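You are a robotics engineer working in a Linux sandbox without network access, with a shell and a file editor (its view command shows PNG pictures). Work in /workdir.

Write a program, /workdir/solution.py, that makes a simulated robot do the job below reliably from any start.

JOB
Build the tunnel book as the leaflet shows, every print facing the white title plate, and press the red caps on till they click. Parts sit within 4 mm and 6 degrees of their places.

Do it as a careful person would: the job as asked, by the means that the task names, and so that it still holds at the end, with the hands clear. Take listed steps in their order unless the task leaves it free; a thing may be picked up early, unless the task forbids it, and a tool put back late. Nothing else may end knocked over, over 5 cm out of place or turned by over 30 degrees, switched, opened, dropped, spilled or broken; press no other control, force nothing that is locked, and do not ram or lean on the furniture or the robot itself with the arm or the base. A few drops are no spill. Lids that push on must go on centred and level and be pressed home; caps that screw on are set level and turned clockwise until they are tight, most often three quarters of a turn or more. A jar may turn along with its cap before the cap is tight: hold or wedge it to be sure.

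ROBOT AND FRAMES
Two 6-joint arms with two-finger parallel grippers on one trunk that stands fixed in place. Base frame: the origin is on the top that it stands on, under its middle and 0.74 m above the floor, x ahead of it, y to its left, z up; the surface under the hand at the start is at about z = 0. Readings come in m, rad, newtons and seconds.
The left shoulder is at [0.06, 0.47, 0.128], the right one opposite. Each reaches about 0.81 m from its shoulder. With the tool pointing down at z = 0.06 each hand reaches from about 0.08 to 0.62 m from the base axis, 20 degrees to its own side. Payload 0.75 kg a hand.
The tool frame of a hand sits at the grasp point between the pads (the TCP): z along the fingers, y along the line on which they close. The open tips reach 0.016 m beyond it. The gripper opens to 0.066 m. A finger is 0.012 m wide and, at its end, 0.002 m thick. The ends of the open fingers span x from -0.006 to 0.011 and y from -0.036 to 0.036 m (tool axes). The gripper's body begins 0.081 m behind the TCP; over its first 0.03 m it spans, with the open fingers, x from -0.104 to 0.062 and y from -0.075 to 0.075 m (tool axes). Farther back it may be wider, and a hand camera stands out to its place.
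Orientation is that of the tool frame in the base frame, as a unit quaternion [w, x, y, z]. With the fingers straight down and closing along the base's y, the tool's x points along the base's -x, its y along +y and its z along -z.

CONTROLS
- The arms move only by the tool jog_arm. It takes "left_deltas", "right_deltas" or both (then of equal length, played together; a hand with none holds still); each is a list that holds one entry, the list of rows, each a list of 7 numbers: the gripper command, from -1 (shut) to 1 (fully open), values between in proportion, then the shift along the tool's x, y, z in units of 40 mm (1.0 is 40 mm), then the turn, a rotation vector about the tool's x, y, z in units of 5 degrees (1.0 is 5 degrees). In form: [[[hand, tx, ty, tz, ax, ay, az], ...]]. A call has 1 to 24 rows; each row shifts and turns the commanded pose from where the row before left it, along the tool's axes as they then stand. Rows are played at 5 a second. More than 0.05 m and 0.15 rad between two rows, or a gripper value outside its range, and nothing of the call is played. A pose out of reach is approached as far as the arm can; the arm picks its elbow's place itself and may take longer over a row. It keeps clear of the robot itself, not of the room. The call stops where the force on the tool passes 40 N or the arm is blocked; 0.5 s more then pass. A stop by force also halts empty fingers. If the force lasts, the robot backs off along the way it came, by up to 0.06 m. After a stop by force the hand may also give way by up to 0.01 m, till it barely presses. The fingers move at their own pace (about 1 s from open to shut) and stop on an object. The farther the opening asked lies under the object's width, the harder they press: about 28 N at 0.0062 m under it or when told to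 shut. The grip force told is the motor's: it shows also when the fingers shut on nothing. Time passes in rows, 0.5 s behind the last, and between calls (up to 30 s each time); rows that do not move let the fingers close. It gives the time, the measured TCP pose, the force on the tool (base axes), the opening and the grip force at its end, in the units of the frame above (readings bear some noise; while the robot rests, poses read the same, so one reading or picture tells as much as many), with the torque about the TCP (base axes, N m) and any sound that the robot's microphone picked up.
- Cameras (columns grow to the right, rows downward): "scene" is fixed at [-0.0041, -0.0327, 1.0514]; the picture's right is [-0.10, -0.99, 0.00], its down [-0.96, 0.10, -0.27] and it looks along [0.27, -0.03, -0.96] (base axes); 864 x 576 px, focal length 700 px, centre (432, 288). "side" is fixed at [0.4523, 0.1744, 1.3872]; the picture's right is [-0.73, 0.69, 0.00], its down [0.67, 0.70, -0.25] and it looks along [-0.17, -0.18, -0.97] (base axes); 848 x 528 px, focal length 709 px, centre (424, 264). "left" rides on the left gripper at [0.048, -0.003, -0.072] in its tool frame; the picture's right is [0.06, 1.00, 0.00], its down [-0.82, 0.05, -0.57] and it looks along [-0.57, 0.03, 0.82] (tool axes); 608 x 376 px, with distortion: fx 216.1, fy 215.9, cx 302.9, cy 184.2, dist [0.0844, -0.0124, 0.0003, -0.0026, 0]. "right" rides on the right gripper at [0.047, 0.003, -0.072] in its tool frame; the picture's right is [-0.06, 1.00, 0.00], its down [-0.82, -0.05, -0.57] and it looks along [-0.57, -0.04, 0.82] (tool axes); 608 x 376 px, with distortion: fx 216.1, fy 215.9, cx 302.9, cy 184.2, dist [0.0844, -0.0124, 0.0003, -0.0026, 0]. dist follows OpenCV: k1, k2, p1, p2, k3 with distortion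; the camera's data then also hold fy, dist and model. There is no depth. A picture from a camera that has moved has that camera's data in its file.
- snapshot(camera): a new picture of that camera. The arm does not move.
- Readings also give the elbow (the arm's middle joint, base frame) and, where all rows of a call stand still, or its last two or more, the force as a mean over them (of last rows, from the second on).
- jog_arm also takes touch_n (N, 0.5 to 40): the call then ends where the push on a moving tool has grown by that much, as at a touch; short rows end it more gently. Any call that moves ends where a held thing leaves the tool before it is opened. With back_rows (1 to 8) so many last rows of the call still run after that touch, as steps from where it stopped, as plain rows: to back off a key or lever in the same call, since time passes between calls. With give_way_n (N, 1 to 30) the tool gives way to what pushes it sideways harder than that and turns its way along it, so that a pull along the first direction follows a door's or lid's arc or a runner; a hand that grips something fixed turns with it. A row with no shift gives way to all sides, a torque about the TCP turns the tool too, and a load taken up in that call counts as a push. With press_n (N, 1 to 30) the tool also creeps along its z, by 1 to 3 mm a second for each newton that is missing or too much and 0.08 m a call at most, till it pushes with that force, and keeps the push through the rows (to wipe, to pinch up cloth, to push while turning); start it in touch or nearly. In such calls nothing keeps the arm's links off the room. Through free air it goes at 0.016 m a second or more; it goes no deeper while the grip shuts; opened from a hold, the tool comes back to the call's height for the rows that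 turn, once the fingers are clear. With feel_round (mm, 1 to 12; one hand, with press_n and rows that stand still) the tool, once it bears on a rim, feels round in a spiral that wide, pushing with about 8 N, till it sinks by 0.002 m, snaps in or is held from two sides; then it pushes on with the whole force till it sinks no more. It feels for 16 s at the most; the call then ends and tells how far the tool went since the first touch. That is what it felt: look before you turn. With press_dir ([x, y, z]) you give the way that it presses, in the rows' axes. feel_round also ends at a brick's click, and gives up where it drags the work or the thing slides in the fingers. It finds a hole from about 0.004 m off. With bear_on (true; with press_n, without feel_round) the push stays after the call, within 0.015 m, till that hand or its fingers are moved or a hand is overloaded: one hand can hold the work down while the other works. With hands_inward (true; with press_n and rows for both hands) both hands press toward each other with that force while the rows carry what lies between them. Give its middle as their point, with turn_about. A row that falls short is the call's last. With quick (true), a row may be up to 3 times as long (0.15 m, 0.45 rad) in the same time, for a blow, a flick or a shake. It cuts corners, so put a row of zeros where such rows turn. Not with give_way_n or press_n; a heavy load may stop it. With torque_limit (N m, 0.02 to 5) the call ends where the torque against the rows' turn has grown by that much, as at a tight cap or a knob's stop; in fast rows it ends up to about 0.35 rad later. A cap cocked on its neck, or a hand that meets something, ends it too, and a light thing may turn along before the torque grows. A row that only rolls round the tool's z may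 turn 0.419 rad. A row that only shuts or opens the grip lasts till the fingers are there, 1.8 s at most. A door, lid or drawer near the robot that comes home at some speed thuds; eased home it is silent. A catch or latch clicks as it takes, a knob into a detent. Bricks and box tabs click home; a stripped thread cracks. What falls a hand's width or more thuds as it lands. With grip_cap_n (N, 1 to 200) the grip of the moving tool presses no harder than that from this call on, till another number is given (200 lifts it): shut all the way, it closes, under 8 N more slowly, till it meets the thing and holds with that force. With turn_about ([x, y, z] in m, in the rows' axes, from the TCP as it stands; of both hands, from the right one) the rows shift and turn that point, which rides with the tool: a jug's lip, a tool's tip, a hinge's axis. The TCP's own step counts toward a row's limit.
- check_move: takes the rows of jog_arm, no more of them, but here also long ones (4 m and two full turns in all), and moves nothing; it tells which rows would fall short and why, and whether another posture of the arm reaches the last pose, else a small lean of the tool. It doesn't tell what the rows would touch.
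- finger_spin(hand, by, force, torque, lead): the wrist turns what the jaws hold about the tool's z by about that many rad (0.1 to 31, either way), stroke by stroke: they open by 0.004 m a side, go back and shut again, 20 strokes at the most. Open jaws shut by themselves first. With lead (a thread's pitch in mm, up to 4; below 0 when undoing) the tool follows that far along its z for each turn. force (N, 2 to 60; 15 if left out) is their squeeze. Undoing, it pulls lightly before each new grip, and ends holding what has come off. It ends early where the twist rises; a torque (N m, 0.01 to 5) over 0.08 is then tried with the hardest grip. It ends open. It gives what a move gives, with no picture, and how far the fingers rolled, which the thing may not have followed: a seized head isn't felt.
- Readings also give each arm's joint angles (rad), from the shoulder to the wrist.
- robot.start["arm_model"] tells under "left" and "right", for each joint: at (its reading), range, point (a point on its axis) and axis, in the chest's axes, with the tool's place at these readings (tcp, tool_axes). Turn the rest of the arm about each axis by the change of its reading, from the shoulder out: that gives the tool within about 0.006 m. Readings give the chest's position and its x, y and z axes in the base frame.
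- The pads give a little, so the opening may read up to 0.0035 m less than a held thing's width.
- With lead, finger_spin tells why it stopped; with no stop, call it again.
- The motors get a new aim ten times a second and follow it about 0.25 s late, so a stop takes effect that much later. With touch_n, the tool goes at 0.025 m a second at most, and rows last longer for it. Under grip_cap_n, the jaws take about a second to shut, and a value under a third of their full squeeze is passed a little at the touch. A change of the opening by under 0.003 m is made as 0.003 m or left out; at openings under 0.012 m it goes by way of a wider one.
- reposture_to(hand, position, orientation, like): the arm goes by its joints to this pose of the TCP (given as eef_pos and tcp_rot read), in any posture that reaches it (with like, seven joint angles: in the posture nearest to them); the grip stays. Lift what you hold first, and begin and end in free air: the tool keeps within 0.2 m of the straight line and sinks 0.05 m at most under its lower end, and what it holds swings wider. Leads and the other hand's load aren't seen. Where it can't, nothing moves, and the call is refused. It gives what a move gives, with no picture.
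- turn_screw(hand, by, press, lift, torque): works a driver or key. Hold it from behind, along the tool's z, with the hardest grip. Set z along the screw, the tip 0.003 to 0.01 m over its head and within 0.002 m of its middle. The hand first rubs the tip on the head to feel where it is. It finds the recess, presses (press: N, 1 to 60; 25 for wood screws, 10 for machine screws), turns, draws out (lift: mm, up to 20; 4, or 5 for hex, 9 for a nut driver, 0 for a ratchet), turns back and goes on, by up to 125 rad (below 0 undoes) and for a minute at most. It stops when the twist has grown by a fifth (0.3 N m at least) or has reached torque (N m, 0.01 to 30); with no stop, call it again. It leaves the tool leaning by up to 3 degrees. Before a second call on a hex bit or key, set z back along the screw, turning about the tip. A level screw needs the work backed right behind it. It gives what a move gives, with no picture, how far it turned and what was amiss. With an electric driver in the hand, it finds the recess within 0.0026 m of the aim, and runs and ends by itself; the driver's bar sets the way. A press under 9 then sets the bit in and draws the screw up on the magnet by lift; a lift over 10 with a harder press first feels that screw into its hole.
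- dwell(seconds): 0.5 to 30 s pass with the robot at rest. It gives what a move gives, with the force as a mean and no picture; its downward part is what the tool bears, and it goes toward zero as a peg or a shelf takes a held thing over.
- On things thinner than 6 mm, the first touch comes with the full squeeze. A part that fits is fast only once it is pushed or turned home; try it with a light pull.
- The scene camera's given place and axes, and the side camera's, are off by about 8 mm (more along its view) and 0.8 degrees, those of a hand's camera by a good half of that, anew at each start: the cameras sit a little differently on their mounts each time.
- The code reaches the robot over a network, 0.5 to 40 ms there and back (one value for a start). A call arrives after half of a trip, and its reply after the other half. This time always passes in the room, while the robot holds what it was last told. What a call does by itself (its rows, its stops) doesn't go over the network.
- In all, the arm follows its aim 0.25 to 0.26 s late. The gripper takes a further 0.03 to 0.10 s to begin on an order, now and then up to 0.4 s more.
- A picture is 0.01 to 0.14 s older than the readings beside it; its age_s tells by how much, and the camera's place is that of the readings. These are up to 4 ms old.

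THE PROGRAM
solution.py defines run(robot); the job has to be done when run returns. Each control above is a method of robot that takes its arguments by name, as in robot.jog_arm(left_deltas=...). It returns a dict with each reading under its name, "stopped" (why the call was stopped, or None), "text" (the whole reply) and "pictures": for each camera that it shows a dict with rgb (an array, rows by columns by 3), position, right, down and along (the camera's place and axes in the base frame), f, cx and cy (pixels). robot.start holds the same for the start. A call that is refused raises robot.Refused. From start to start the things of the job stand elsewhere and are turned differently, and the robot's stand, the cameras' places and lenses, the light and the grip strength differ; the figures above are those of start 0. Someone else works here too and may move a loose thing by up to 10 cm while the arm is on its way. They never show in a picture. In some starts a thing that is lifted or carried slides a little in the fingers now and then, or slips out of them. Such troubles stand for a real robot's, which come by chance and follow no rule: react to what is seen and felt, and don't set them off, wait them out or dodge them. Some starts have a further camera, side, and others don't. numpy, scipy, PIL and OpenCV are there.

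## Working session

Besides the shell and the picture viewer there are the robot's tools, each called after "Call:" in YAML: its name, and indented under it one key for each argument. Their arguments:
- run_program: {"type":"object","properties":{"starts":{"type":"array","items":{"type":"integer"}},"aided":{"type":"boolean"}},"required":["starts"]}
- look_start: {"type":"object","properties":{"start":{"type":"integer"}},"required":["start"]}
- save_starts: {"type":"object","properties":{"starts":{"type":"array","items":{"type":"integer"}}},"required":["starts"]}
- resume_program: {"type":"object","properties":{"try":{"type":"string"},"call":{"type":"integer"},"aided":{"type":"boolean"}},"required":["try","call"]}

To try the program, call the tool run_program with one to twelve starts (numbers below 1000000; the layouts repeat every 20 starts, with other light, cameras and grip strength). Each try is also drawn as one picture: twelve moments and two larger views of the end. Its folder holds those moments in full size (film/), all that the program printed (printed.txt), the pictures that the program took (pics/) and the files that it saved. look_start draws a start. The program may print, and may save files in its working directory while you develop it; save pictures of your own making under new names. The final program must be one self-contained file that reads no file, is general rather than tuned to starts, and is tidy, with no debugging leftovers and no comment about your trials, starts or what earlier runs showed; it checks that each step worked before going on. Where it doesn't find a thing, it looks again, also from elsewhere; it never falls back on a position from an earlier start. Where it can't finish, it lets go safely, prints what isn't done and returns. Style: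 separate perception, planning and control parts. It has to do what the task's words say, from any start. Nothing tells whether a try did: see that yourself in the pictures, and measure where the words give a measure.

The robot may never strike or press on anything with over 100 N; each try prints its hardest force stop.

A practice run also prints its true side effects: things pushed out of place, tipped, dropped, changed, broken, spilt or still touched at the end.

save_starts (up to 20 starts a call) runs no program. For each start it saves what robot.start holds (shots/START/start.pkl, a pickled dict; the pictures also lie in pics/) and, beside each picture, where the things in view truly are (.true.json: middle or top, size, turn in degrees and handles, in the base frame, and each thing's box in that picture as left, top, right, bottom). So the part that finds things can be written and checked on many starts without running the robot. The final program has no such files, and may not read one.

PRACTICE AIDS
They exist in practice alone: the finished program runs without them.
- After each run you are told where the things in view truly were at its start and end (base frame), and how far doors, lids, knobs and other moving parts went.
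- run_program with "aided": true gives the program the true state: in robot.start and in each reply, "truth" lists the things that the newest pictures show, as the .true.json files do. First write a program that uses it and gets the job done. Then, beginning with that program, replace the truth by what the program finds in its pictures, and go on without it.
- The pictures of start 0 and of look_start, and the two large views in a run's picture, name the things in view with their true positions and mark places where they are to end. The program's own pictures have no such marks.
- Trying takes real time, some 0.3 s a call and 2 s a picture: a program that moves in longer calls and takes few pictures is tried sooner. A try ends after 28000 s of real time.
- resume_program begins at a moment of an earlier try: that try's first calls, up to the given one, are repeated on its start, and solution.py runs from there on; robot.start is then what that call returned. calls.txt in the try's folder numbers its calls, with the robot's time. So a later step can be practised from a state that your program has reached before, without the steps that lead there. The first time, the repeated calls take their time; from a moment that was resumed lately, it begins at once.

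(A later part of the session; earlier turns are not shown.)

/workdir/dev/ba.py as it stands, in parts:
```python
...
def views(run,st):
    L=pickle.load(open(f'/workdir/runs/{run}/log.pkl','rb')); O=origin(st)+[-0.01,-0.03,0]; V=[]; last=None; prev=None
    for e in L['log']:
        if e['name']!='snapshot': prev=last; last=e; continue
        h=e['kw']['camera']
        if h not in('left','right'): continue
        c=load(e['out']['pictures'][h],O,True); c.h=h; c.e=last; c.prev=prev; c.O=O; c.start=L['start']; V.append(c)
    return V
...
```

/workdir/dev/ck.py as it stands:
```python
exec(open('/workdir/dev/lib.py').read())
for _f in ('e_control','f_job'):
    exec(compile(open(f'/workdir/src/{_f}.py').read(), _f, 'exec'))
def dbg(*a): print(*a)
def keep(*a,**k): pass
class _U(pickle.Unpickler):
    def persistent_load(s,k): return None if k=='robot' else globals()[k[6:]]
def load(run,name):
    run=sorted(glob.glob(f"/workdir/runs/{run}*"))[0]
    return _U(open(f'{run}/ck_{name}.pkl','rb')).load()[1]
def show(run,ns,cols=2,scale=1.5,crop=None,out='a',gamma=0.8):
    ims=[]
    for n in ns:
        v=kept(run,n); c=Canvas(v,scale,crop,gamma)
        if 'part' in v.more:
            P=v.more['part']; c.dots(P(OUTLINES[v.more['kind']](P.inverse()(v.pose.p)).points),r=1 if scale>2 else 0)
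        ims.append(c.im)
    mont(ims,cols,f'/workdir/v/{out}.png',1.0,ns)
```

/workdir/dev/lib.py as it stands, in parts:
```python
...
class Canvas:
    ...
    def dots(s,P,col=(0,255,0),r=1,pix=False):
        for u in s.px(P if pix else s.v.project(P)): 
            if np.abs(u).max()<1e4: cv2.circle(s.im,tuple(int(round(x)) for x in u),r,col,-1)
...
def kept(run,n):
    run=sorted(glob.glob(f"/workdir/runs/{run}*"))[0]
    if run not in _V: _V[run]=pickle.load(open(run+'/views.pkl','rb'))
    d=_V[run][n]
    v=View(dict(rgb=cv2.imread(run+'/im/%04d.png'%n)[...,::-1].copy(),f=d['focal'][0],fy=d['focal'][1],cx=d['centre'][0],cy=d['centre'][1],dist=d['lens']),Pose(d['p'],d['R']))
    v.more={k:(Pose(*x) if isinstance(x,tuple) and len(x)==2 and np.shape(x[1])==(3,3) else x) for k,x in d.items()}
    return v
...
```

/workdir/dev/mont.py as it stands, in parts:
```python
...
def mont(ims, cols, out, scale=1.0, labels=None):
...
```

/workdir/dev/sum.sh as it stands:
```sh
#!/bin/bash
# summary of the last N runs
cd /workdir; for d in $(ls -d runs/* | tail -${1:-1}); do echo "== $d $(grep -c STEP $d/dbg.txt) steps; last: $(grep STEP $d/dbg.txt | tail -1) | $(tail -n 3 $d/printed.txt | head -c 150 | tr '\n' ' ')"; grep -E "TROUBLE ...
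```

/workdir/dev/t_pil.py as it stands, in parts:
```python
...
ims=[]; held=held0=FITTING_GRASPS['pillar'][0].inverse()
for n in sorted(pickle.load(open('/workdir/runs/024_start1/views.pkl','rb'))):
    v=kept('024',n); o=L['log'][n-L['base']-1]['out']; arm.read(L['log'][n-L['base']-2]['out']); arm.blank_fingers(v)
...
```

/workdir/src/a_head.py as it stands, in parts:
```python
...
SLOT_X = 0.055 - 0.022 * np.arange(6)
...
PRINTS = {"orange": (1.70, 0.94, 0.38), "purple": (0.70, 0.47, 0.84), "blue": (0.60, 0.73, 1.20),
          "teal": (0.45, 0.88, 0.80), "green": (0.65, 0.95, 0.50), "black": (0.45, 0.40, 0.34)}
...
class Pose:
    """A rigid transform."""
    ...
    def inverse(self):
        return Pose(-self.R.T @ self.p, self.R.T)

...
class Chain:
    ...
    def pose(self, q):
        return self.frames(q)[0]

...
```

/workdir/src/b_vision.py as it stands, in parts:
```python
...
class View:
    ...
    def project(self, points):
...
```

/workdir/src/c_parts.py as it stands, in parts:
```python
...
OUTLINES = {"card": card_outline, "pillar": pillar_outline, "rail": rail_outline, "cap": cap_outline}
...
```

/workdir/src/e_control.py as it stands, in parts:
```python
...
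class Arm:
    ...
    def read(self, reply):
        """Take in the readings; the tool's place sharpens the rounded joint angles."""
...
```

Call:
run_program:
  starts: [0,2,3,4,5,6,7,8]
  aided: true

```text
start 0: the program ran to its end; ended at 281 s after 201 calls; force stops 0; side effects: tunnel card blue is still touched; picture: runs/028_start0/film.png
truly, at the start (base frame, m): black scene card middle [0.325, 0.2, 0.071], turned -90.0 degrees; green scene card middle [0.445, 0.2, 0.071], turned -90.0 degrees; teal scene card middle [0.245, 0.2, 0.071], turned -90.0 degrees; blue scene card middle [0.365, 0.2, 0.071], turned -90.0 degrees; purple scene card middle [0.285, 0.2, 0.071], turned -90.0 degrees; orange scene card middle [0.405, 0.2, 0.071], turned -90.0 degrees; pillar middle [0.255, -0.18, 0.08], turned 90.0 degrees; pillar middle [0.315, -0.18, 0.08], turned 90.0 degrees; pillar middle [0.375, -0.18, 0.08], turned 90.0 degrees; pillar middle [0.435, -0.18, 0.08], turned 90.0 degrees; top rail middle [0.335, -0.302, 0.023], turned -90.0 degrees; top rail middle [0.383, -0.419, 0.019], turned -74.0 degrees; red end cap middle [0.185, -0.273, 0.009], turned 177.0 degrees; red end cap middle [0.159, -0.186, 0.009], turned 9.0 degrees; red end cap middle [0.506, -0.245, 0.027], turned 35.0 degrees; red end cap middle [0.472, -0.088, 0.027], turned 53.0 degrees
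truly, at the end (base frame, m): black scene card middle [0.325, 0.2, 0.071], turned -90.0 degrees; green scene card middle [0.445, 0.2, 0.071], turned -90.0 degrees; teal scene card middle [0.245, 0.2, 0.071], turned -90.0 degrees; blue scene card middle [0.349, -0.036, 0.114], turned -89.0 degrees; purple scene card middle [0.368, -0.031, 0.077], turned -90.0 degrees; orange scene card middle [0.39, -0.03, 0.077], turned -90.0 degrees; pillar middle [0.255, -0.18, 0.08], turned 90.0 degrees; pillar middle [0.315, -0.18, 0.08], turned 90.0 degrees; pillar middle [0.375, -0.18, 0.08], turned 90.0 degrees; pillar middle [0.435, -0.18, 0.08], turned 90.0 degrees; top rail middle [0.335, -0.302, 0.023], turned -90.0 degrees; top rail middle [0.151, 0.028, 0.005], turned 0.0 degrees; red end cap middle [0.185, -0.273, 0.009], turned 177.0 degrees; red end cap middle [0.159, -0.186, 0.009], turned 9.0 degrees; red end cap middle [0.506, -0.245, 0.027], turned 35.0 degrees; red end cap middle [0.472, -0.088, 0.027], turned 53.0 degrees
Stopped: the blue card didn't enter its slot. Not done: the blue card, the teal card, the green card, the black card, pillar 1, pillar 2, pillar 3, pillar 4, rail 1, rail 2, cap 1, cap 2, cap 3, cap 4, pressing the caps

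start 2: the program ran to its end; ended at 625 s after 440 calls; force stops 0; side effects: tunnel rail1 is still touched; picture: runs/028_start2/film.png
truly, at the start (base frame, m): black scene card middle [0.325, 0.15, 0.071], turned -90.0 degrees; green scene card middle [0.445, 0.15, 0.071], turned -90.0 degrees; teal scene card middle [0.245, 0.15, 0.071], turned -90.0 degrees; blue scene card middle [0.365, 0.15, 0.071], turned -90.0 degrees; purple scene card middle [0.285, 0.15, 0.071], turned -90.0 degrees; orange scene card middle [0.405, 0.15, 0.071], turned -90.0 degrees; pillar middle [0.255, -0.23, 0.08], turned 90.0 degrees; pillar middle [0.315, -0.23, 0.08], turned 90.0 degrees; pillar middle [0.375, -0.23, 0.08], turned 90.0 degrees; pillar middle [0.435, -0.23, 0.08], turned 90.0 degrees; top rail middle [0.335, -0.352, 0.023], turned -90.0 degrees; top rail middle [0.431, -0.44, 0.023], turned 92.0 degrees; red end cap middle [0.16, -0.287, 0.009], turned -162.0 degrees; red end cap middle [0.206, -0.324, 0.027], turned 175.0 degrees; red end cap middle [0.478, -0.213, 0.027], turned -116.0 degrees; red end cap middle [0.512, -0.277, 0.027], turned -179.0 degrees
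truly, at the end (base frame, m): black scene card middle [0.28, -0.08, 0.077], turned -90.0 degrees; green scene card middle [0.302, -0.08, 0.077], turned -90.0 degrees; teal scene card middle [0.326, -0.081, 0.077], turned -90.0 degrees; blue scene card middle [0.348, -0.081, 0.077], turned -90.0 degrees; purple scene card middle [0.37, -0.08, 0.077], turned -90.0 degrees; orange scene card middle [0.39, -0.081, 0.077], turned -90.0 degrees; pillar middle [0.263, -0.148, 0.086], turned 104.0 degrees; pillar middle [0.407, -0.013, 0.086], turned 34.0 degrees; pillar middle [0.263, -0.012, 0.086], turned 17.0 degrees; pillar middle [0.407, -0.149, 0.086], turned 168.0 degrees; top rail middle [0.336, -0.012, 0.135], turned 89.0 degrees; top rail middle [0.431, -0.441, 0.059], turned 91.0 degrees; red end cap middle [0.16, -0.287, 0.009], turned -162.0 degrees; red end cap middle [0.206, -0.324, 0.027], turned 175.0 degrees; red end cap middle [0.478, -0.213, 0.027], turned -116.0 degrees; red end cap middle [0.512, -0.277, 0.027], turned -179.0 degrees
Stopped: the right arm has no way there. Not done: rail 2, cap 1, cap 2, cap 3, cap 4, pressing the caps

start 3: the program ran to its end; ended at 569 s after 398 calls; force stops 0; side effects: tunnel rail0 is still touched; picture: runs/028_start3/film.png
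truly, at the start (base frame, m): black scene card middle [0.325, 0.25, 0.071], turned -90.0 degrees; green scene card middle [0.445, 0.25, 0.071], turned -90.0 degrees; teal scene card middle [0.245, 0.25, 0.071], turned -90.0 degrees; blue scene card middle [0.365, 0.25, 0.071], turned -90.0 degrees; purple scene card middle [0.285, 0.25, 0.071], turned -90.0 degrees; orange scene card middle [0.405, 0.25, 0.071], turned -90.0 degrees; pillar middle [0.255, -0.13, 0.08], turned 90.0 degrees; pillar middle [0.315, -0.13, 0.08], turned 90.0 degrees; pillar middle [0.375, -0.13, 0.08], turned 90.0 degrees; pillar middle [0.435, -0.13, 0.08], turned 90.0 degrees; top rail middle [0.335, -0.252, 0.023], turned -90.0 degrees; top rail middle [0.357, -0.356, 0.023], turned -65.0 degrees; red end cap middle [0.163, -0.188, 0.009], turned -107.0 degrees; red end cap middle [0.232, -0.211, 0.027], turned -58.0 degrees; red end cap middle [0.501, -0.167, 0.027], turned 139.0 degrees; red end cap middle [0.474, 0.098, 0.027], turned -140.0 degrees
truly, at the end (base frame, m): black scene card middle [0.28, 0.019, 0.077], turned -90.0 degrees; green scene card middle [0.302, 0.02, 0.077], turned -90.0 degrees; teal scene card middle [0.324, 0.019, 0.077], turned -90.0 degrees; blue scene card middle [0.346, 0.02, 0.077], turned -90.0 degrees; purple scene card middle [0.37, 0.02, 0.077], turned -90.0 degrees; orange scene card middle [0.39, 0.02, 0.077], turned -90.0 degrees; pillar middle [0.263, -0.049, 0.086], turned 90.0 degrees; pillar middle [0.408, 0.087, 0.086], turned 31.0 degrees; pillar middle [0.263, 0.087, 0.086], turned 30.0 degrees; pillar middle [0.407, -0.048, 0.086], turned 148.0 degrees; top rail middle [0.15, 0.033, 0.042], turned -1.0 degrees; top rail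 middle [0.357, -0.356, 0.023], turned -65.0 degrees; red end cap middle [0.163, -0.188, 0.009], turned -107.0 degrees; red end cap middle [0.232, -0.211, 0.027], turned -58.0 degrees; red end cap middle [0.503, -0.097, 0.027], turned 136.0 degrees; red end cap middle [0.474, 0.098, 0.027], turned -140.0 degrees
Stopped: the left arm has no way there. Not done: rail 1, rail 2, cap 1, cap 2, cap 3, cap 4, pressing the caps

start 4: the program ran to its end; ended at 141 s after 82 calls; force stops 0; side effects: none; picture: runs/028_start4/film.png
truly, at the start (base frame, m): black scene card middle [0.275, 0.25, 0.071], turned -90.0 degrees; green scene card middle [0.395, 0.25, 0.071], turned -90.0 degrees; teal scene card middle [0.195, 0.25, 0.071], turned -90.0 degrees; blue scene card middle [0.315, 0.25, 0.071], turned -90.0 degrees; purple scene card middle [0.235, 0.25, 0.071], turned -90.0 degrees; orange scene card middle [0.355, 0.25, 0.071], turned -90.0 degrees; pillar middle [0.205, -0.13, 0.08], turned 90.0 degrees; pillar middle [0.265, -0.13, 0.08], turned 90.0 degrees; pillar middle [0.325, -0.13, 0.08], turned 90.0 degrees; pillar middle [0.385, -0.13, 0.08], turned 90.0 degrees; top rail middle [0.285, -0.252, 0.023], turned -90.0 degrees; top rail middle [0.376, -0.359, 0.023], turned 41.0 degrees; red end cap middle [0.168, -0.22, 0.027], turned -122.0 degrees; red end cap middle [0.109, -0.206, 0.009], turned 86.0 degrees; red end cap middle [0.405, 0.063, 0.027], turned 143.0 degrees; red end cap middle [0.453, 0.021, 0.027], turned -5.0 degrees
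truly, at the end (base frame, m): black scene card middle [0.275, 0.25, 0.071], turned -90.0 degrees; green scene card middle [0.395, 0.25, 0.071], turned -90.0 degrees; teal scene card middle [0.195, 0.25, 0.071], turned -90.0 degrees; blue scene card middle [0.315, 0.25, 0.071], turned -90.0 degrees; purple scene card middle [0.235, 0.25, 0.071], turned -90.0 degrees; orange scene card middle [0.355, 0.25, 0.071], turned -90.0 degrees; pillar middle [0.205, -0.13, 0.08], turned 89.0 degrees; pillar middle [0.265, -0.13, 0.08], turned 90.0 degrees; pillar middle [0.325, -0.13, 0.08], turned 90.0 degrees; pillar middle [0.385, -0.13, 0.08], turned 90.0 degrees; top rail middle [0.171, -0.072, 0.026], turned -108.0 degrees; top rail middle [0.376, -0.359, 0.023], turned 41.0 degrees; red end cap middle [0.168, -0.22, 0.027], turned -122.0 degrees; red end cap middle [0.109, -0.206, 0.009], turned 86.0 degrees; red end cap middle [0.405, 0.063, 0.027], turned 143.0 degrees; red end cap middle [0.453, 0.021, 0.027], turned -5.0 degrees
EXC

start 5: the program ran to its end; ended at 635 s after 420 calls; force stops 0; side effects: tunnel rail1 is still touched; picture: runs/028_start5/film.png
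truly, at the start (base frame, m): black scene card middle [0.325, 0.25, 0.071], turned -90.0 degrees; green scene card middle [0.445, 0.25, 0.071], turned -90.0 degrees; teal scene card middle [0.245, 0.25, 0.071], turned -90.0 degrees; blue scene card middle [0.365, 0.25, 0.071], turned -90.0 degrees; purple scene card middle [0.285, 0.25, 0.071], turned -90.0 degrees; orange scene card middle [0.405, 0.25, 0.071], turned -90.0 degrees; pillar middle [0.255, -0.13, 0.08], turned 90.0 degrees; pillar middle [0.315, -0.13, 0.08], turned 90.0 degrees; pillar middle [0.375, -0.13, 0.08], turned 90.0 degrees; pillar middle [0.435, -0.13, 0.08], turned 90.0 degrees; top rail middle [0.335, -0.252, 0.023], turned -90.0 degrees; top rail middle [0.367, -0.339, 0.023], turned -70.0 degrees; red end cap middle [0.17, -0.212, 0.009], turned -51.0 degrees; red end cap middle [0.14, -0.155, 0.009], turned 69.0 degrees; red end cap middle [0.486, 0.015, 0.027], turned 25.0 degrees; red end cap middle [0.473, -0.145, 0.027], turned -129.0 degrees
truly, at the end (base frame, m): black scene card middle [0.278, 0.019, 0.077], turned -90.0 degrees; green scene card middle [0.3, 0.019, 0.077], turned -90.0 degrees; teal scene card middle [0.324, 0.02, 0.077], turned -90.0 degrees; blue scene card middle [0.346, 0.02, 0.077], turned -90.0 degrees; purple scene card middle [0.368, 0.02, 0.077], turned -90.0 degrees; orange scene card middle [0.39, 0.02, 0.077], turned -90.0 degrees; pillar middle [0.263, -0.048, 0.086], turned 91.0 degrees; pillar middle [0.407, 0.087, 0.086], turned 32.0 degrees; pillar middle [0.263, 0.088, 0.086], turned 32.0 degrees; pillar middle [0.407, -0.048, 0.086], turned 150.0 degrees; top rail middle [0.335, -0.252, 0.023], turned -90.0 degrees; top rail middle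 [0.15, 0.03, 0.042], turned 0.0 degrees; red end cap middle [0.17, -0.212, 0.009], turned -51.0 degrees; red end cap middle [0.14, -0.155, 0.009], turned 69.0 degrees; red end cap middle [0.109, 0.151, 0.009], turned -136.0 degrees; red end cap middle [0.15, 0.149, 0.009], turned 152.0 degrees
Stopped: the left arm has no way there. Not done: rail 1, rail 2, cap 1, cap 2, cap 3, cap 4, pressing the caps

start 6: the program ran to its end; ended at 448 s after 347 calls; force stops 0; side effects: tunnel pillar1 is still touched; picture: runs/028_start6/film.png
truly, at the start (base frame, m): black scene card middle [0.325, 0.25, 0.071], turned -90.0 degrees; green scene card middle [0.445, 0.25, 0.071], turned -90.0 degrees; teal scene card middle [0.245, 0.25, 0.071], turned -90.0 degrees; blue scene card middle [0.365, 0.25, 0.071], turned -90.0 degrees; purple scene card middle [0.285, 0.25, 0.071], turned -90.0 degrees; orange scene card middle [0.405, 0.25, 0.071], turned -90.0 degrees; pillar middle [0.255, -0.13, 0.08], turned 90.0 degrees; pillar middle [0.315, -0.13, 0.08], turned 90.0 degrees; pillar middle [0.375, -0.13, 0.08], turned 90.0 degrees; pillar middle [0.435, -0.13, 0.08], turned 90.0 degrees; top rail middle [0.335, -0.252, 0.023], turned -90.0 degrees; top rail middle [0.364, -0.348, 0.023], turned -50.0 degrees; red end cap middle [0.171, -0.14, 0.009], turned -174.0 degrees; red end cap middle [0.223, -0.238, 0.027], turned 179.0 degrees; red end cap middle [0.465, 0.017, 0.027], turned -135.0 degrees; red end cap middle [0.511, -0.181, 0.027], turned -147.0 degrees
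truly, at the end (base frame, m): black scene card middle [0.278, 0.019, 0.077], turned -90.0 degrees; green scene card middle [0.304, 0.02, 0.077], turned -90.0 degrees; teal scene card middle [0.326, 0.019, 0.077], turned -90.0 degrees; blue scene card middle [0.346, 0.019, 0.077], turned -90.0 degrees; purple scene card middle [0.368, 0.019, 0.077], turned -90.0 degrees; orange scene card middle [0.392, 0.02, 0.077], turned -90.0 degrees; pillar middle [0.255, -0.13, 0.08], turned 90.0 degrees; pillar middle [0.117, -0.168, 0.235], turned 89.0 degrees; pillar middle [0.375, -0.13, 0.08], turned 90.0 degrees; pillar middle [0.435, -0.13, 0.08], turned 90.0 degrees; top rail middle [0.15, 0.03, 0.005], turned 0.0 degrees; top rail middle [0.364, -0.348, 0.023], turned -50.0 degrees; red end cap middle [0.171, -0.14, 0.009], turned -174.0 degrees; red end cap middle [0.223, -0.238, 0.027], turned 179.0 degrees; red end cap middle [0.11, -0.13, 0.009], turned 86.0 degrees; red end cap middle [0.511, -0.181, 0.027], turned -147.0 degrees
EXC

start 7: the program ran to its end; ended at 215 s after 121 calls; force stops 0; side effects: none; picture: runs/028_start7/film.png
truly, at the start (base frame, m): black scene card middle [0.325, 0.25, 0.071], turned -90.0 degrees; green scene card middle [0.445, 0.25, 0.071], turned -90.0 degrees; teal scene card middle [0.245, 0.25, 0.071], turned -90.0 degrees; blue scene card middle [0.365, 0.25, 0.071], turned -90.0 degrees; purple scene card middle [0.285, 0.25, 0.071], turned -90.0 degrees; orange scene card middle [0.405, 0.25, 0.071], turned -90.0 degrees; pillar middle [0.255, -0.13, 0.08], turned 90.0 degrees; pillar middle [0.315, -0.13, 0.08], turned 90.0 degrees; pillar middle [0.375, -0.13, 0.08], turned 90.0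 degrees; pillar middle [0.435, -0.13, 0.08], turned 90.0 degrees; top rail middle [0.335, -0.252, 0.023], turned -90.0 degrees; top rail middle [0.335, -0.318, 0.023], turned -90.0 degrees; red end cap middle [0.159, -0.22, 0.009], turned 33.0 degrees; red end cap middle [0.156, -0.198, 0.009], turned 20.0 degrees; red end cap middle [0.481, -0.144, 0.027], turned -52.0 degrees; red end cap middle [0.488, -0.069, 0.027], turned -24.0 degrees
truly, at the end (base frame, m): black scene card middle [0.325, 0.25, 0.071], turned -90.0 degrees; green scene card middle [0.445, 0.25, 0.071], turned -90.0 degrees; teal scene card middle [0.245, 0.25, 0.071], turned -90.0 degrees; blue scene card middle [0.365, 0.25, 0.071], turned -90.0 degrees; purple scene card middle [0.285, 0.25, 0.071], turned -90.0 degrees; orange scene card middle [0.405, 0.25, 0.071], turned -90.0 degrees; pillar middle [0.255, -0.13, 0.08], turned 90.0 degrees; pillar middle [0.315, -0.13, 0.08], turned 90.0 degrees; pillar middle [0.375, -0.13, 0.08], turned 90.0 degrees; pillar middle [0.435, -0.13, 0.08], turned 90.0 degrees; top rail middle [0.335, -0.252, 0.023], turned -90.0 degrees; top rail middle [0.151, 0.027, 0.005], turned 0.0 degrees; red end cap middle [0.159, -0.22, 0.009], turned 33.0 degrees; red end cap middle [0.12, -0.063, 0.009], turned 175.0 degrees; red end cap middle [0.481, -0.144, 0.027], turned -52.0 degrees; red end cap middle [0.488, -0.069, 0.027], turned -24.0 degrees
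EXC

start 8: the program ran to its end; ended at 626 s after 428 calls; force stops 0; side effects: tunnel rail1 is still touched; picture: runs/028_start8/film.png
truly, at the start (base frame, m): black scene card middle [0.325, 0.25, 0.071], turned -90.0 degrees; green scene card middle [0.445, 0.25, 0.071], turned -90.0 degrees; teal scene card middle [0.245, 0.25, 0.071], turned -90.0 degrees; blue scene card middle [0.365, 0.25, 0.071], turned -90.0 degrees; purple scene card middle [0.285, 0.25, 0.071], turned -90.0 degrees; orange scene card middle [0.405, 0.25, 0.071], turned -90.0 degrees; pillar middle [0.255, -0.13, 0.08], turned 90.0 degrees; pillar middle [0.315, -0.13, 0.08], turned 90.0 degrees; pillar middle [0.375, -0.13, 0.08], turned 90.0 degrees; pillar middle [0.435, -0.13, 0.08], turned 90.0 degrees; top rail middle [0.335, -0.252, 0.023], turned -90.0 degrees; top rail middle [0.335, -0.318, 0.023], turned -90.0 degrees; red end cap middle [0.32, -0.209, 0.027], turned 25.0 degrees; red end cap middle [0.177, -0.208, 0.009], turned -52.0 degrees; red end cap middle [0.515, -0.133, 0.027], turned -14.0 degrees; red end cap middle [0.496, -0.034, 0.027], turned 74.0 degrees
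truly, at the end (base frame, m): black scene card middle [0.28, 0.021, 0.077], turned -90.0 degrees; green scene card middle [0.304, 0.02, 0.077], turned -90.0 degrees; teal scene card middle [0.324, 0.021, 0.077], turned -90.0 degrees; blue scene card middle [0.348, 0.02, 0.077], turned -90.0 degrees; purple scene card middle [0.37, 0.021, 0.077], turned -90.0 degrees; orange scene card middle [0.39, 0.02, 0.077], turned -90.0 degrees; pillar middle [0.262, -0.048, 0.086], turned 90.0 degrees; pillar middle [0.407, 0.088, 0.086], turned 87.0 degrees; pillar middle [0.263, 0.089, 0.086], turned 34.0 degrees; pillar middle [0.406, -0.048, 0.086], turned 148.0 degrees; top rail middle [0.335, -0.252, 0.023], turned -90.0 degrees; top rail middle [0.15, 0.027, 0.041], turned 0.0 degrees; red end cap middle [0.32, -0.209, 0.027], turned 25.0 degrees; red end cap middle [0.177, -0.208, 0.009], turned -52.0 degrees; red end cap middle [0.515, -0.133, 0.027], turned -14.0 degrees; red end cap middle [0.151, -0.135, 0.009], turned -26.0 degrees
Stopped: the left arm has no way there. Not done: rail 1, rail 2, cap 1, cap 2, cap 3, cap 4, pressing the caps
```

```bash
cd /workdir && dev/sum.sh 8 7; for s in 4 6 7; do tail -n 7 runs/028_start$s/dbg.txt | cut -c1-160; done
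```

```text
== runs/028_start0 14 steps; last: [189 273s] STEP 9 the blue card 4 | Stopped: the blue card didn't enter its slot. Not done: the blue card, the teal card, the green card, the black card, pillar 1, pillar 2, pillar 3, pi
[160 252s] TROUBLE the blue card didn't enter its slot
[171 260s] TROUBLE the blue card didn't enter its slot
[181 267s] TROUBLE the blue card didn't enter its slot
[189 273s] TROUBLE the blue card didn't enter its slot
[201 281s] TROUBLE the blue card didn't enter its slot
== runs/028_start2 30 steps; last: [440 624s] STEP 18 rail 2 4 | Stopped: the right arm has no way there. Not done: rail 2, cap 1, cap 2, cap 3, cap 4, pressing the caps 
[83 132s] TROUBLE the orange card didn't enter its slot
[98 146s] TROUBLE the orange card didn't enter its slot
[132 183s] TROUBLE the purple card didn't enter its slot
[342 481s]   felt [ -1.7  10.8 -10.2]
[344 484s] TROUBLE a pillar didn't enter its hole
[354 498s] TROUBLE a pillar didn't enter its hole
[364 513s] TROUBLE a pillar didn't enter its hole
== runs/028_start3 25 steps; last: [398 569s] STEP 17 rail 1 4 | Stopped: the left arm has no way there. Not done: rail 1, rail 2, cap 1, cap 2, cap 3, cap 4, pressing the caps 
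[115 200s] TROUBLE the orange card didn't enter its slot
[172 262s] TROUBLE the blue card didn't enter its slot
[209 298s] TROUBLE the teal card didn't enter its slot
[398 569s] TROUBLE the left arm has no way there
[398 569s] TROUBLE the left arm has no way there
[398 569s] TROUBLE the left arm has no way there
[398 569s] TROUBLE the left arm has no way there
== runs/028_start4 8 steps; last: [79 134s] STEP 6 laying out rails and caps 1 | EXC 
[79 134s] TROUBLE the right arm stopped: stopped in row 17 (right hand): the arm was blocked (upper arm on something outside); the
[82 141s] TROUBLE a rail isn't where it was
[82 141s] LOST rail 0.04
ValueError: list.remove(x): x not in list
== runs/028_start5 22 steps; last: [420 635s] STEP 17 rail 1 4 | Stopped: the left arm has no way there. Not done: rail 1, rail 2, cap 1, cap 2, cap 3, cap 4, pressing the caps 
[420 635s] TROUBLE the left arm has no way there
[420 635s] TROUBLE the left arm has no way there
[420 635s] TROUBLE the left arm has no way there
[420 635s] TROUBLE the left arm has no way there
[420 635s] TROUBLE the left arm has no way there
== runs/028_start6 22 steps; last: [347 448s] STEP 13 pillar 1 1 | EXC 
[159 258s] TROUBLE the purple card didn't enter its slot
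[168 264s] TROUBLE the purple card didn't enter its slot
[183 276s] TROUBLE the purple card didn't enter its slot
[192 283s] TROUBLE the purple card didn't enter its slot
[230 320s] TROUBLE the blue card didn't enter its slot
[238 326s] TROUBLE the blue card didn't enter its slot
[248 333s] TROUBLE the blue card didn't enter its slot
== runs/028_start7 8 steps; last: [117 203s] STEP 6 laying out rails and caps 1 | EXC 
[117 203s] TROUBLE the left arm has no way there
[121 215s] TROUBLE a cap isn't where it was
[121 215s] LOST cap 0.03
ValueError: list.remove(x): x not in list
== runs/028_start8 25 steps; last: [428 626s] STEP 17 rail 1 4 | Stopped: the left arm has no way there. Not done: rail 1, rail 2, cap 1, cap 2, cap 3, cap 4, pressing the caps 
[188 286s] TROUBLE the blue card didn't enter its slot
[198 295s] TROUBLE the blue card didn't enter its slot
[348 499s] TROUBLE a pillar didn't enter its hole
[362 535s]   felt [  5.7   1.1 -16.2]
[428 626s] TROUBLE the left arm has no way there
[428 626s] TROUBLE the left arm has no way there
[428 626s] TROUBLE the left arm has no way there
    self.recover()
    ~~~~~~~~~~~~^^
  File "solution.py", line 1625, in recover
    self.world.parts.remove(part)
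    ~~~~~~~~~~~~~~~~~~~~~~~^^^^^^
ValueError: list.remove(x): x not in list

    arm, place = self.bring("pillar")
                 ~~~~~~~~~~^^^^^^^^^^
  File "solution.py", line 1846, in bring
    return self.carrying.arm, self.carrying.place
           ^^^^^^^^^^^^^^^^^
AttributeError: 'NoneType' object has no attribute 'arm'

    self.recover()
    ~~~~~~~~~~~~^^
  File "solution.py", line 1625, in recover
    self.world.parts.remove(part)
    ~~~~~~~~~~~~~~~~~~~~~~~^^^^^^
ValueError: list.remove(x): x not in list
```

```bash
cd /workdir && grep -A200 "STEP 7 " runs/028_start0/dbg.txt | grep -vE ' go |gripped|CHECK' | cut -c1-130 | head -90
```

```text
[87 157s] STEP 7 the orange card 0
[94 180s]     settled 0 [0.4 0.9 0. ]
[95 181s]     settled 0 [ 0.6  0.1 -0.6]
[100 188s]   base [-0.   0.5  0.   0.3 -0.   0.8]
[101 188s]   base seen [ 0.2  1.2  0.3  0.   1.6 -4.4]
[101 188s]   in hand 73 83 [-0.1  0.8  0.9  6.  -1.7 -1.5] at [54.7  4.1 63.9]
[107 193s]     settled 5 [-0.8  0.5 -1.2 -0.4  0.4 -0.8]
[108 194s]   corner [-0.3  1.8 39.3]
[110 196s]   base [-0.1 -0.3  0.2  0.  -0.1 -1.2]
[111 196s]   base seen [ 0.2  0.9  0.4  0.6  1.6 -4.2]
[111 196s]   in hand 72 76 [ 0.   0.1  0.   0.4  0.1 -2.6] at [55.2 -0.3 29.6]
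[111 196s]   foot [  0.4 -55.3  29.2   0.1  54.7  30. ]
[112 198s]     settled 0 [ 0.5 -0.6 -1.3]
[112 198s]   foot [  0.5 -55.1  25.3   0.   54.9  25.3]
[115 200s]   standing orange 41 41 [-0.   0.2  0.5 -3.2  8.3 -2.8]
[115 200s] STEP 8 the purple card 0
[118 206s]     settled 0 [ 0.5  0.2 -0.7]
[120 208s]     settled 1 [ 0.   0.  -0.6]
[126 218s]   base [ 0.2 -0.4  0.2  0.  -0.1 -1.2]
[127 218s]   base seen [ 0.4  0.9  0.4  0.9  1.2 -6.1]
[127 218s]   in hand 75 82 [ -1.1  -0.2   1.    1.9  10.3 -10. ] at [30.5  2.3 59.2]
[134 223s]     settled 5 [-0.   0.7 -0.7  0.4  0.7 -0.3]
[135 225s]   corner [ 0.3  1.5 38.6]
[137 227s]   base [ 0.1 -0.3  0.2  0.  -0.1 -1.3]
[138 227s]   base seen [ 0.4  0.9  0.4  0.6  1.3 -6.3]
[138 227s]   in hand 73 75 [-2.   2.3  0.5 22.2 22.  -8.5] at [31.3  0.2 31. ]
[138 227s]   foot [ -2.2 -54.8  29.8  -1.1  55.2  32.3]
[140 229s]     settled 1 [ 0.  -0.9 -1.8]
[140 229s]   foot [ -0.5 -56.4  24.9  -0.4  53.6  24.9]
[143 231s]   standing purple 41 43 [ -0.7   0.4   2.1 -13.2  32.6   1.9]
[143 231s] STEP 9 the blue card 0
[146 236s]     settled 0 [ 1.2  0.4 -0.3]
[147 238s]     settled 0 [ 0.3 -0.6 -0.3]
[152 246s]   base [-0.1 -0.6 -0.3  0.6 -0.5 -3.3]
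[153 246s]   base seen [ 0.6  0.9  0.5  0.6  1.2 -7.1]
[153 246s]   in hand 68 81 [ -2.9   0.    1.    3.8  32.  -20.4] at [ 6.1  2.6 62.4]
[156 249s]     settled 2 [ 0.5  1.2 -0.4  0.1  1.2 -0.1]
[157 250s]   corner [-0.6  1.2 42.2]
[158 250s]   base [ 0.1 -0.6 -0.1  0.4 -0.2 -4. ]
[159 250s]   base seen [ 0.5  1.   0.5  0.7  1.1 -6. ]
[159 250s]   in hand 63 87 [-0.2  0.  -0.1  0.5  3.5 -3.3] at [10.6  0.5 45.6]
[159 250s]   foot [ -1.  -54.4  42.1   0.2  55.4  49.2]
[160 252s] TROUBLE the blue card didn't enter its slot
[160 252s] STEP 9 the blue card 1
[162 253s]   base [ 0.2 -0.5 -0.2  0.5 -0.2 -3.3]
[163 253s]   base seen [ 0.6  0.9  0.5  0.5  1.1 -7. ]
[163 253s]   in hand 68 82 [-0.  -0.2  0.7 -9.7  0.6 -0.3] at [12.   1.8 60.6]
[167 257s]     settled 3 [-0.  -0.4 -1.  -0.5 -0.4 -1.2]
[168 258s]   corner [ 0.7  1.2 43.1]
[169 258s]   base [ 0.1 -0.5 -0.2  0.6 -0.4 -3.1]
[170 258s]   base seen [ 0.5  1.   0.5  0.7  1.3 -6. ]
[170 258s]   in hand 68 87 [-0.4  0.2 -0.7  8.5  1.7  6.3] at [11.4  0.7 45.8]
[170 258s]   foot [  0.6 -54.2  41.9   0.3  55.5  49.7]
[171 260s] TROUBLE the blue card didn't enter its slot
[171 260s] STEP 9 the blue card 2
[173 261s]   base [ 0.2 -0.7 -0.1  0.4 -0.3 -3.3]
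[174 261s]   base seen [ 0.6  1.   0.5  0.7  1.2 -6.4]
[174 261s]   in hand 72 83 [ 0.3 -0.2  0.1 -2.7 -1.8 -3.2] at [10.7  2.9 56.5]
[177 264s]     settled 2 [0.1 0.1 1.7 0.1 0.1 1.6]
[178 265s]   corner [-1.9 -0.1 40.8]
[179 265s]   base [ 0.1 -0.5 -0.1  0.4 -0.3 -2.1]
[180 265s]   base seen [ 0.5  1.1  0.5  0.6  1.5 -5.9]
[180 265s]   in hand 70 89 [ -1.7  -2.5  -0.1 -35.8  17.3  -1.1] at [ 7.7 -3.3 43.9]
[180 265s]   foot [ -3.7 -58.3  42.6  -2.8  51.7  45.2]
[181 267s] TROUBLE the blue card didn't enter its slot
[181 267s] STEP 9 the blue card 3
[183 268s]   base [ 0.1 -0.4 -0.1  0.4 -0.2 -1.2]
[184 268s]   base seen [ 0.5  1.   0.6  0.8  1.2 -5.6]
[184 268s]   in hand 69 81 [  1.6   2.5   0.6  34.1 -16.4   2. ] at [12.5  4.4 61.7]
[185 270s]     settled 0 [ 0.5 -0.3 -0.5  0.3 -0.3 -0.2]
[186 271s]   corner [ 2.3 -0.7 42.6]
[187 271s]   base [-0.  -0.7 -0.2  0.6 -0.3 -2.2]
[188 271s]   base seen [ 0.5  1.1  0.5  0.8  1.3 -5.2]
[188 271s]   in hand 69 88 [-1.3 -0.1 -0.3 -0.5 14.9 -4.5] at [11.8 -1.5 45.3]
[188 271s]   foot [  0.8 -56.4  42.3   0.7  53.4  48.2]
[189 273s] TROUBLE the blue card didn't enter its slot
[189 273s] STEP 9 the blue card 4
[191 274s]   base [ 0.5 -0.8 -0.2  0.5 -0.3 -3.1]
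[192 274s]   base seen [ 0.6  1.1  0.6  0.6  1.2 -5.5]
[192 274s]   in hand 73 83 [  1.4   0.4   0.1   6.5 -15.1   3. ] at [12.6  2.5 56.3]
[197 278s]     settled 4 [ 0.4  0.1 -1.8  0.2  0.1 -1.6]
[198 280s]   corner [ 2.3 -1.3 41.8]
[199 280s]   base [ 0.3 -0.7 -0.2  0.7 -0.4 -2.3]
[200 280s]   base seen [ 0.6  1.   0.5  0.7  1.3 -6.2]
[200 280s]   in hand 64 87 [ -0.1  -1.2  -0.1 -17.    0.7   1.8] at [13.1 -3.2 44.7]
[200 280s]   foot [  2.3 -58.1  42.6   2.   51.8  46.7]
[201 281s] TROUBLE the blue card didn't enter its slot
```

```bash
cd /workdir && python3 -c "
exec(open('/workdir/dev/ck.py').read())
L=pickle.load(open('runs/028_start0/log.pkl','rb'))
for n in (153,159,170,180,188,200):
    o=L['log'][n-1]['out']
    print(n,L['log'][n-1]['name'],[t for t in o['truth'] if 'blue' in str(t)][:1])
print(L['start']['truth'][-1])
ims=[]
for n in (153,159,170,188):
    v=kept('028_start0',n); P=v.more['part']; u=v.project(P((0,-0.04,0))).astype(int)
    c=Canvas(v,3,(max(0,u[0]-110),max(0,u[1]-60),max(0,u[0]-110)+200,max(0,u[1]-60)+110),0.7)
    c.dots(P(OUTLINES['card'](P.inverse()(v.pose.p)).points),r=1); ims.append(c.im)
mont(ims,2,'v/a.png',1.0,[153,159,170,188])
"
```

```text
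153 snapshot [{'name': 'blue scene card', 'centre': [0.344, -0.032, 0.114], 'size': [0.11, 0.003, 0.105], 'yaw': -90.0, 'tilt': 4, 'foot_top_z': [0.058, 0.171]}]
159 snapshot [{'name': 'blue scene card', 'centre': [0.347, -0.033, 0.097], 'size': [0.11, 0.003, 0.105], 'yaw': -90.0, 'tilt': 4, 'foot_top_z': [0.042, 0.153]}]
170 snapshot [{'name': 'blue scene card', 'centre': [0.347, -0.033, 0.098], 'size': [0.11, 0.003, 0.105], 'yaw': -89.0, 'tilt': 4, 'foot_top_z': [0.042, 0.154]}]
180 snapshot [{'name': 'blue scene card', 'centre': [0.345, -0.034, 0.096], 'size': [0.11, 0.003, 0.105], 'yaw': -90.0, 'tilt': 3, 'foot_top_z': [0.04, 0.151]}]
188 snapshot [{'name': 'blue scene card', 'centre': [0.348, -0.035, 0.097], 'size': [0.11, 0.003, 0.105], 'yaw': -89.0, 'tilt': 3, 'foot_top_z': [0.042, 0.153]}]
200 snapshot [{'name': 'blue scene card', 'centre': [0.349, -0.035, 0.097], 'size': [0.11, 0.003, 0.105], 'yaw': -89.0, 'tilt': 3, 'foot_top_z': [0.042, 0.152]}]
{'name': 'red end cap', 'centre': [0.472, -0.088, 0.027], 'size': [0.018, 0.018, 0.017], 'yaw': 53.0, 'tilt': 0, 'foot_top_z': [0.018, 0.035]}
```

View /workdir/v/a.png

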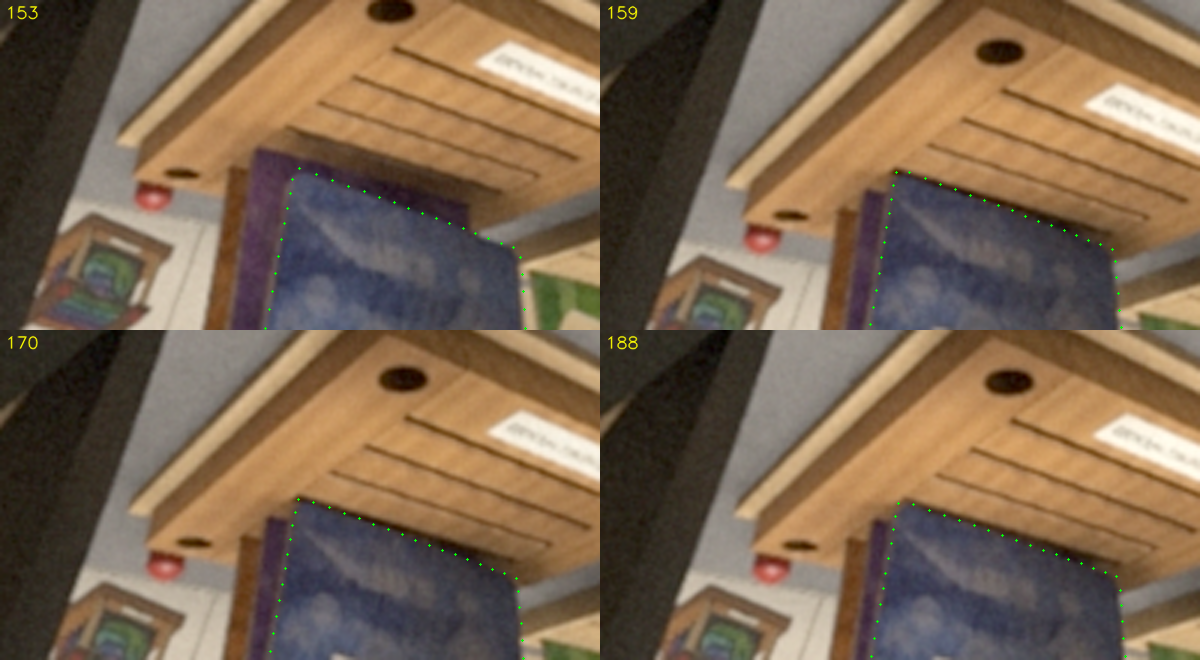

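```bash
cd /workdir && cat > dev/t_card.py <<'E'
exec(open('/workdir/dev/ck.py').read())
import re
def origin(start):
    s=start%20
    return np.array([0.335-0.05*(s in(4,10,14,16)), -0.03+(-0.05 if s in(2,15) else 0 if s in(0,10,19) else 0.05),0])
for run in sys.argv[1:]:
    d=sorted(glob.glob(f'runs/{run}*'))[0]; st=int(d.split('start')[1]); O=origin(st)
    L=pickle.load(open(d+'/log.pkl','rb')); V=pickle.load(open(d+'/views.pkl','rb'))
    T=open(d+'/dbg.txt').read().split('\n'); name=None; E=[]
    for i,l in enumerate(T):
        m=re.search(r'STEP \d+ the (\w+) card',l)
        if m: name=m[1]; x=SLOT_X[list(PRINTS).index(name)]
        if ' corner ' in l:
            c=l.split('corner')[1]
            j=next(k for k in range(i,len(T)) if 'in hand' in T[k]); n=int(T[j][1:].split()[0])
            P=Pose(*V[n]['part']); t=[t for t in L['log'][n-1-L['base']]['out']['truth'] if t['name'].startswith(name)]
            if not t: continue
            t=t[0]; e=(P((0,0,0.0525))-(np.array(t['centre'])-O))*1e3; E.append(e)
            ok='TROUBLE' not in T[j+2]
            b=T[j-2].split('base')[1].strip()[:12]
            if not ok or '-v' in run: print(st,n,name,'ok' if ok else 'FAIL','pre',c,'post',((P((0,-0.055,0))-(x,-0.0556,0))*1e3).round(1),'lean %.1f'%np.degrees(P.R[0,2]),'err',e.round(1),t['foot_top_z'][0],b)
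    print(st,'mean err',np.mean(E,0),'sd',np.std(E,0),len(E))
E
python3 dev/t_card.py 028_start0 028_start2 028_start3 028_start5 028_start6 028_start8
```

```text
0 159 blue FAIL pre  [-0.6  1.2 42.2] post [-1.   1.2 42.1] lean 0.0 err [-1.4  0.1  1. ] 0.042 [ 0.1 -0.6 -
0 170 blue FAIL pre  [ 0.7  1.2 43.1] post [ 0.6  1.4 41.9] lean 0.1 err [-0.5 -0.   0.2] 0.042 [ 0.1 -0.5 -
0 180 blue FAIL pre  [-1.9 -0.1 40.8] post [-3.7 -2.7 42.6] lean 1.2 err [-1.2 -0.5  0.4] 0.04 [ 0.1 -0.5 -
0 188 blue FAIL pre  [ 2.3 -0.7 42.6] post [ 0.8 -0.8 42.3] lean 0.8 err [-0.5  0.7  0.7] 0.042 [-0.  -0.7 -
0 200 blue FAIL pre  [ 2.3 -1.3 41.8] post [ 2.3 -2.5 42.6] lean -0.1 err [-0.9 -0.1  0.1] 0.042 [ 0.3 -0.7 -
0 mean err [-0.79  0.08  0.43] sd [0.52 0.36 0.3 ] 7
2 82 orange FAIL pre  [ 0.2  3.8 35.2] post [ 0.6 -0.9 41.4] lean 0.1 err [-0.3  1.5  1.8] 0.038 [ 0.   0.4  
2 97 orange FAIL pre  [ 0.6  2.8 39.3] post [-0.2 -1.9 41.8] lean -0.0 err [0.1 1.  0.8] 0.04 [-0.1  0.3  
2 131 purple FAIL pre  [ 2.7  1.  42.3] post [ 2.4  1.  42.3] lean -0.1 err [0.5 0.9 0.2] 0.042 [ 0.2  0.1  
2 mean err [-0.4   0.41  0.8 ] sd [0.44 0.69 0.6 ] 9
3 114 orange FAIL pre  [ 0.7  2.7 40.5] post [ 0.5  2.6 40.7] lean -0.1 err [ 0.3 -0.5  1.6] 0.039 [ 0.2  0.3  
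3 171 blue FAIL pre  [ 1.4  1.2 42.5] post [ 4.8  0.5 42.6] lean -2.1 err [-1.  -0.1  0. ] 0.042 [-0.2 -0.5 -
3 208 teal FAIL pre  [ 0.2  1.9 39.5] post [-5.5 -2.6 43.8] lean 3.0 err [-2.8 -1.   1.1] 0.039 [-0.2 -0.3  
3 mean err [-0.69 -0.36  0.42] sd [0.85 0.47 0.55] 9
5 mean err [-0.32 -0.29  0.46] sd [0.32 0.17 0.52] 6
6 158 purple FAIL pre  [ 1.5  2.4 39.2] post [ 2.7 -0.  39.6] lean -0.3 err [1.6 1.2 0.3] 0.039 [ 0.1 -0.1  
6 167 purple FAIL pre  [ 0.7  2.4 40.9] post [-1.9  1.5 41.4] lean 1.2 err [ 0.4  0.8 -0. ] 0.042 [0.  0.1 0.2
6 182 purple FAIL pre  [ 1.7  3.  38.2] post [-0.2 -3.6 41.6] lean -0.5 err [ 1.5  2.1 -2.2] 0.042 [-0.2  0.2  
6 191 purple FAIL pre  [-0.   1.7 40.9] post [-2.5  0.6 41.4] lean 1.3 err [-0.4  0.8  0.1] 0.042 [-0.2 -0.  -
6 229 blue FAIL pre  [-0.1  1.5 40.7] post [-2.6 -0.3 42.2] lean 1.1 err [-0.3 -0.5  0.3] 0.042 [ 0.2 -0.5  
6 237 blue FAIL pre  [ 0.1  1.7 39.6] post [ 0.2  2.3 39.2] lean -0.2 err [ 0.2 -0.2  0.5] 0.039 [-0.  -0.3 -
6 247 blue FAIL pre  [ 0.7  1.5 39.5] post [-1.6 -0.8 41.5] lean 1.0 err [-0.5  0.1 -0.5] 0.041 [ 0.2 -0.4 -
6 mean err [ 0.34  0.56 -0.1 ] sd [0.7  0.9  0.69] 13
8 187 blue FAIL pre  [ 0.6  0.8 41. ] post [ 0.6  0.7 41.1] lean -0.2 err [-0.6 -0.3  0.9] 0.041 [-0.4 -1.   
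8 197 blue FAIL pre  [-0.2  1.6 38.8] post [ 2.2  0.4 38.2] lean -0.5 err [-0.   0.6  0.9] 0.038 [-0.4 -0.9  
8 mean err [-0.24 -0.05  0.67] sd [0.35 0.42 0.26] 8
```

```bash
cd /workdir && python3 -c "
exec(open('/workdir/dev/ck.py').read())
ims=[]
for n in (153,159):
  for k in (0,1):
    v=kept('028_start0',n); P=v.more['part']; u=v.project((0.0,-0.055,0.042)).astype(int)
    c=Canvas(v,8,(u[0]-30,u[1]-24,u[0]+45,u[1]+24),0.6)
    if k:
      for x in SLOT_X[2:]:
        c.dots(np.array([(x+a*0.002,-0.0556+b,0.042) for a in (-1,1) for b in (0,0.01,0.02)]),(0,255,255),1)
      c.dots(P([(-0.0015,-0.055,0),(0.0015,-0.055,0),(-0.0015,-0.045,0)]),(0,255,0),2)
    ims.append(c.im)
mont(ims,2,'v/a.png',1.0,[153,153,159,159])
"
```

```text
(no output)
```

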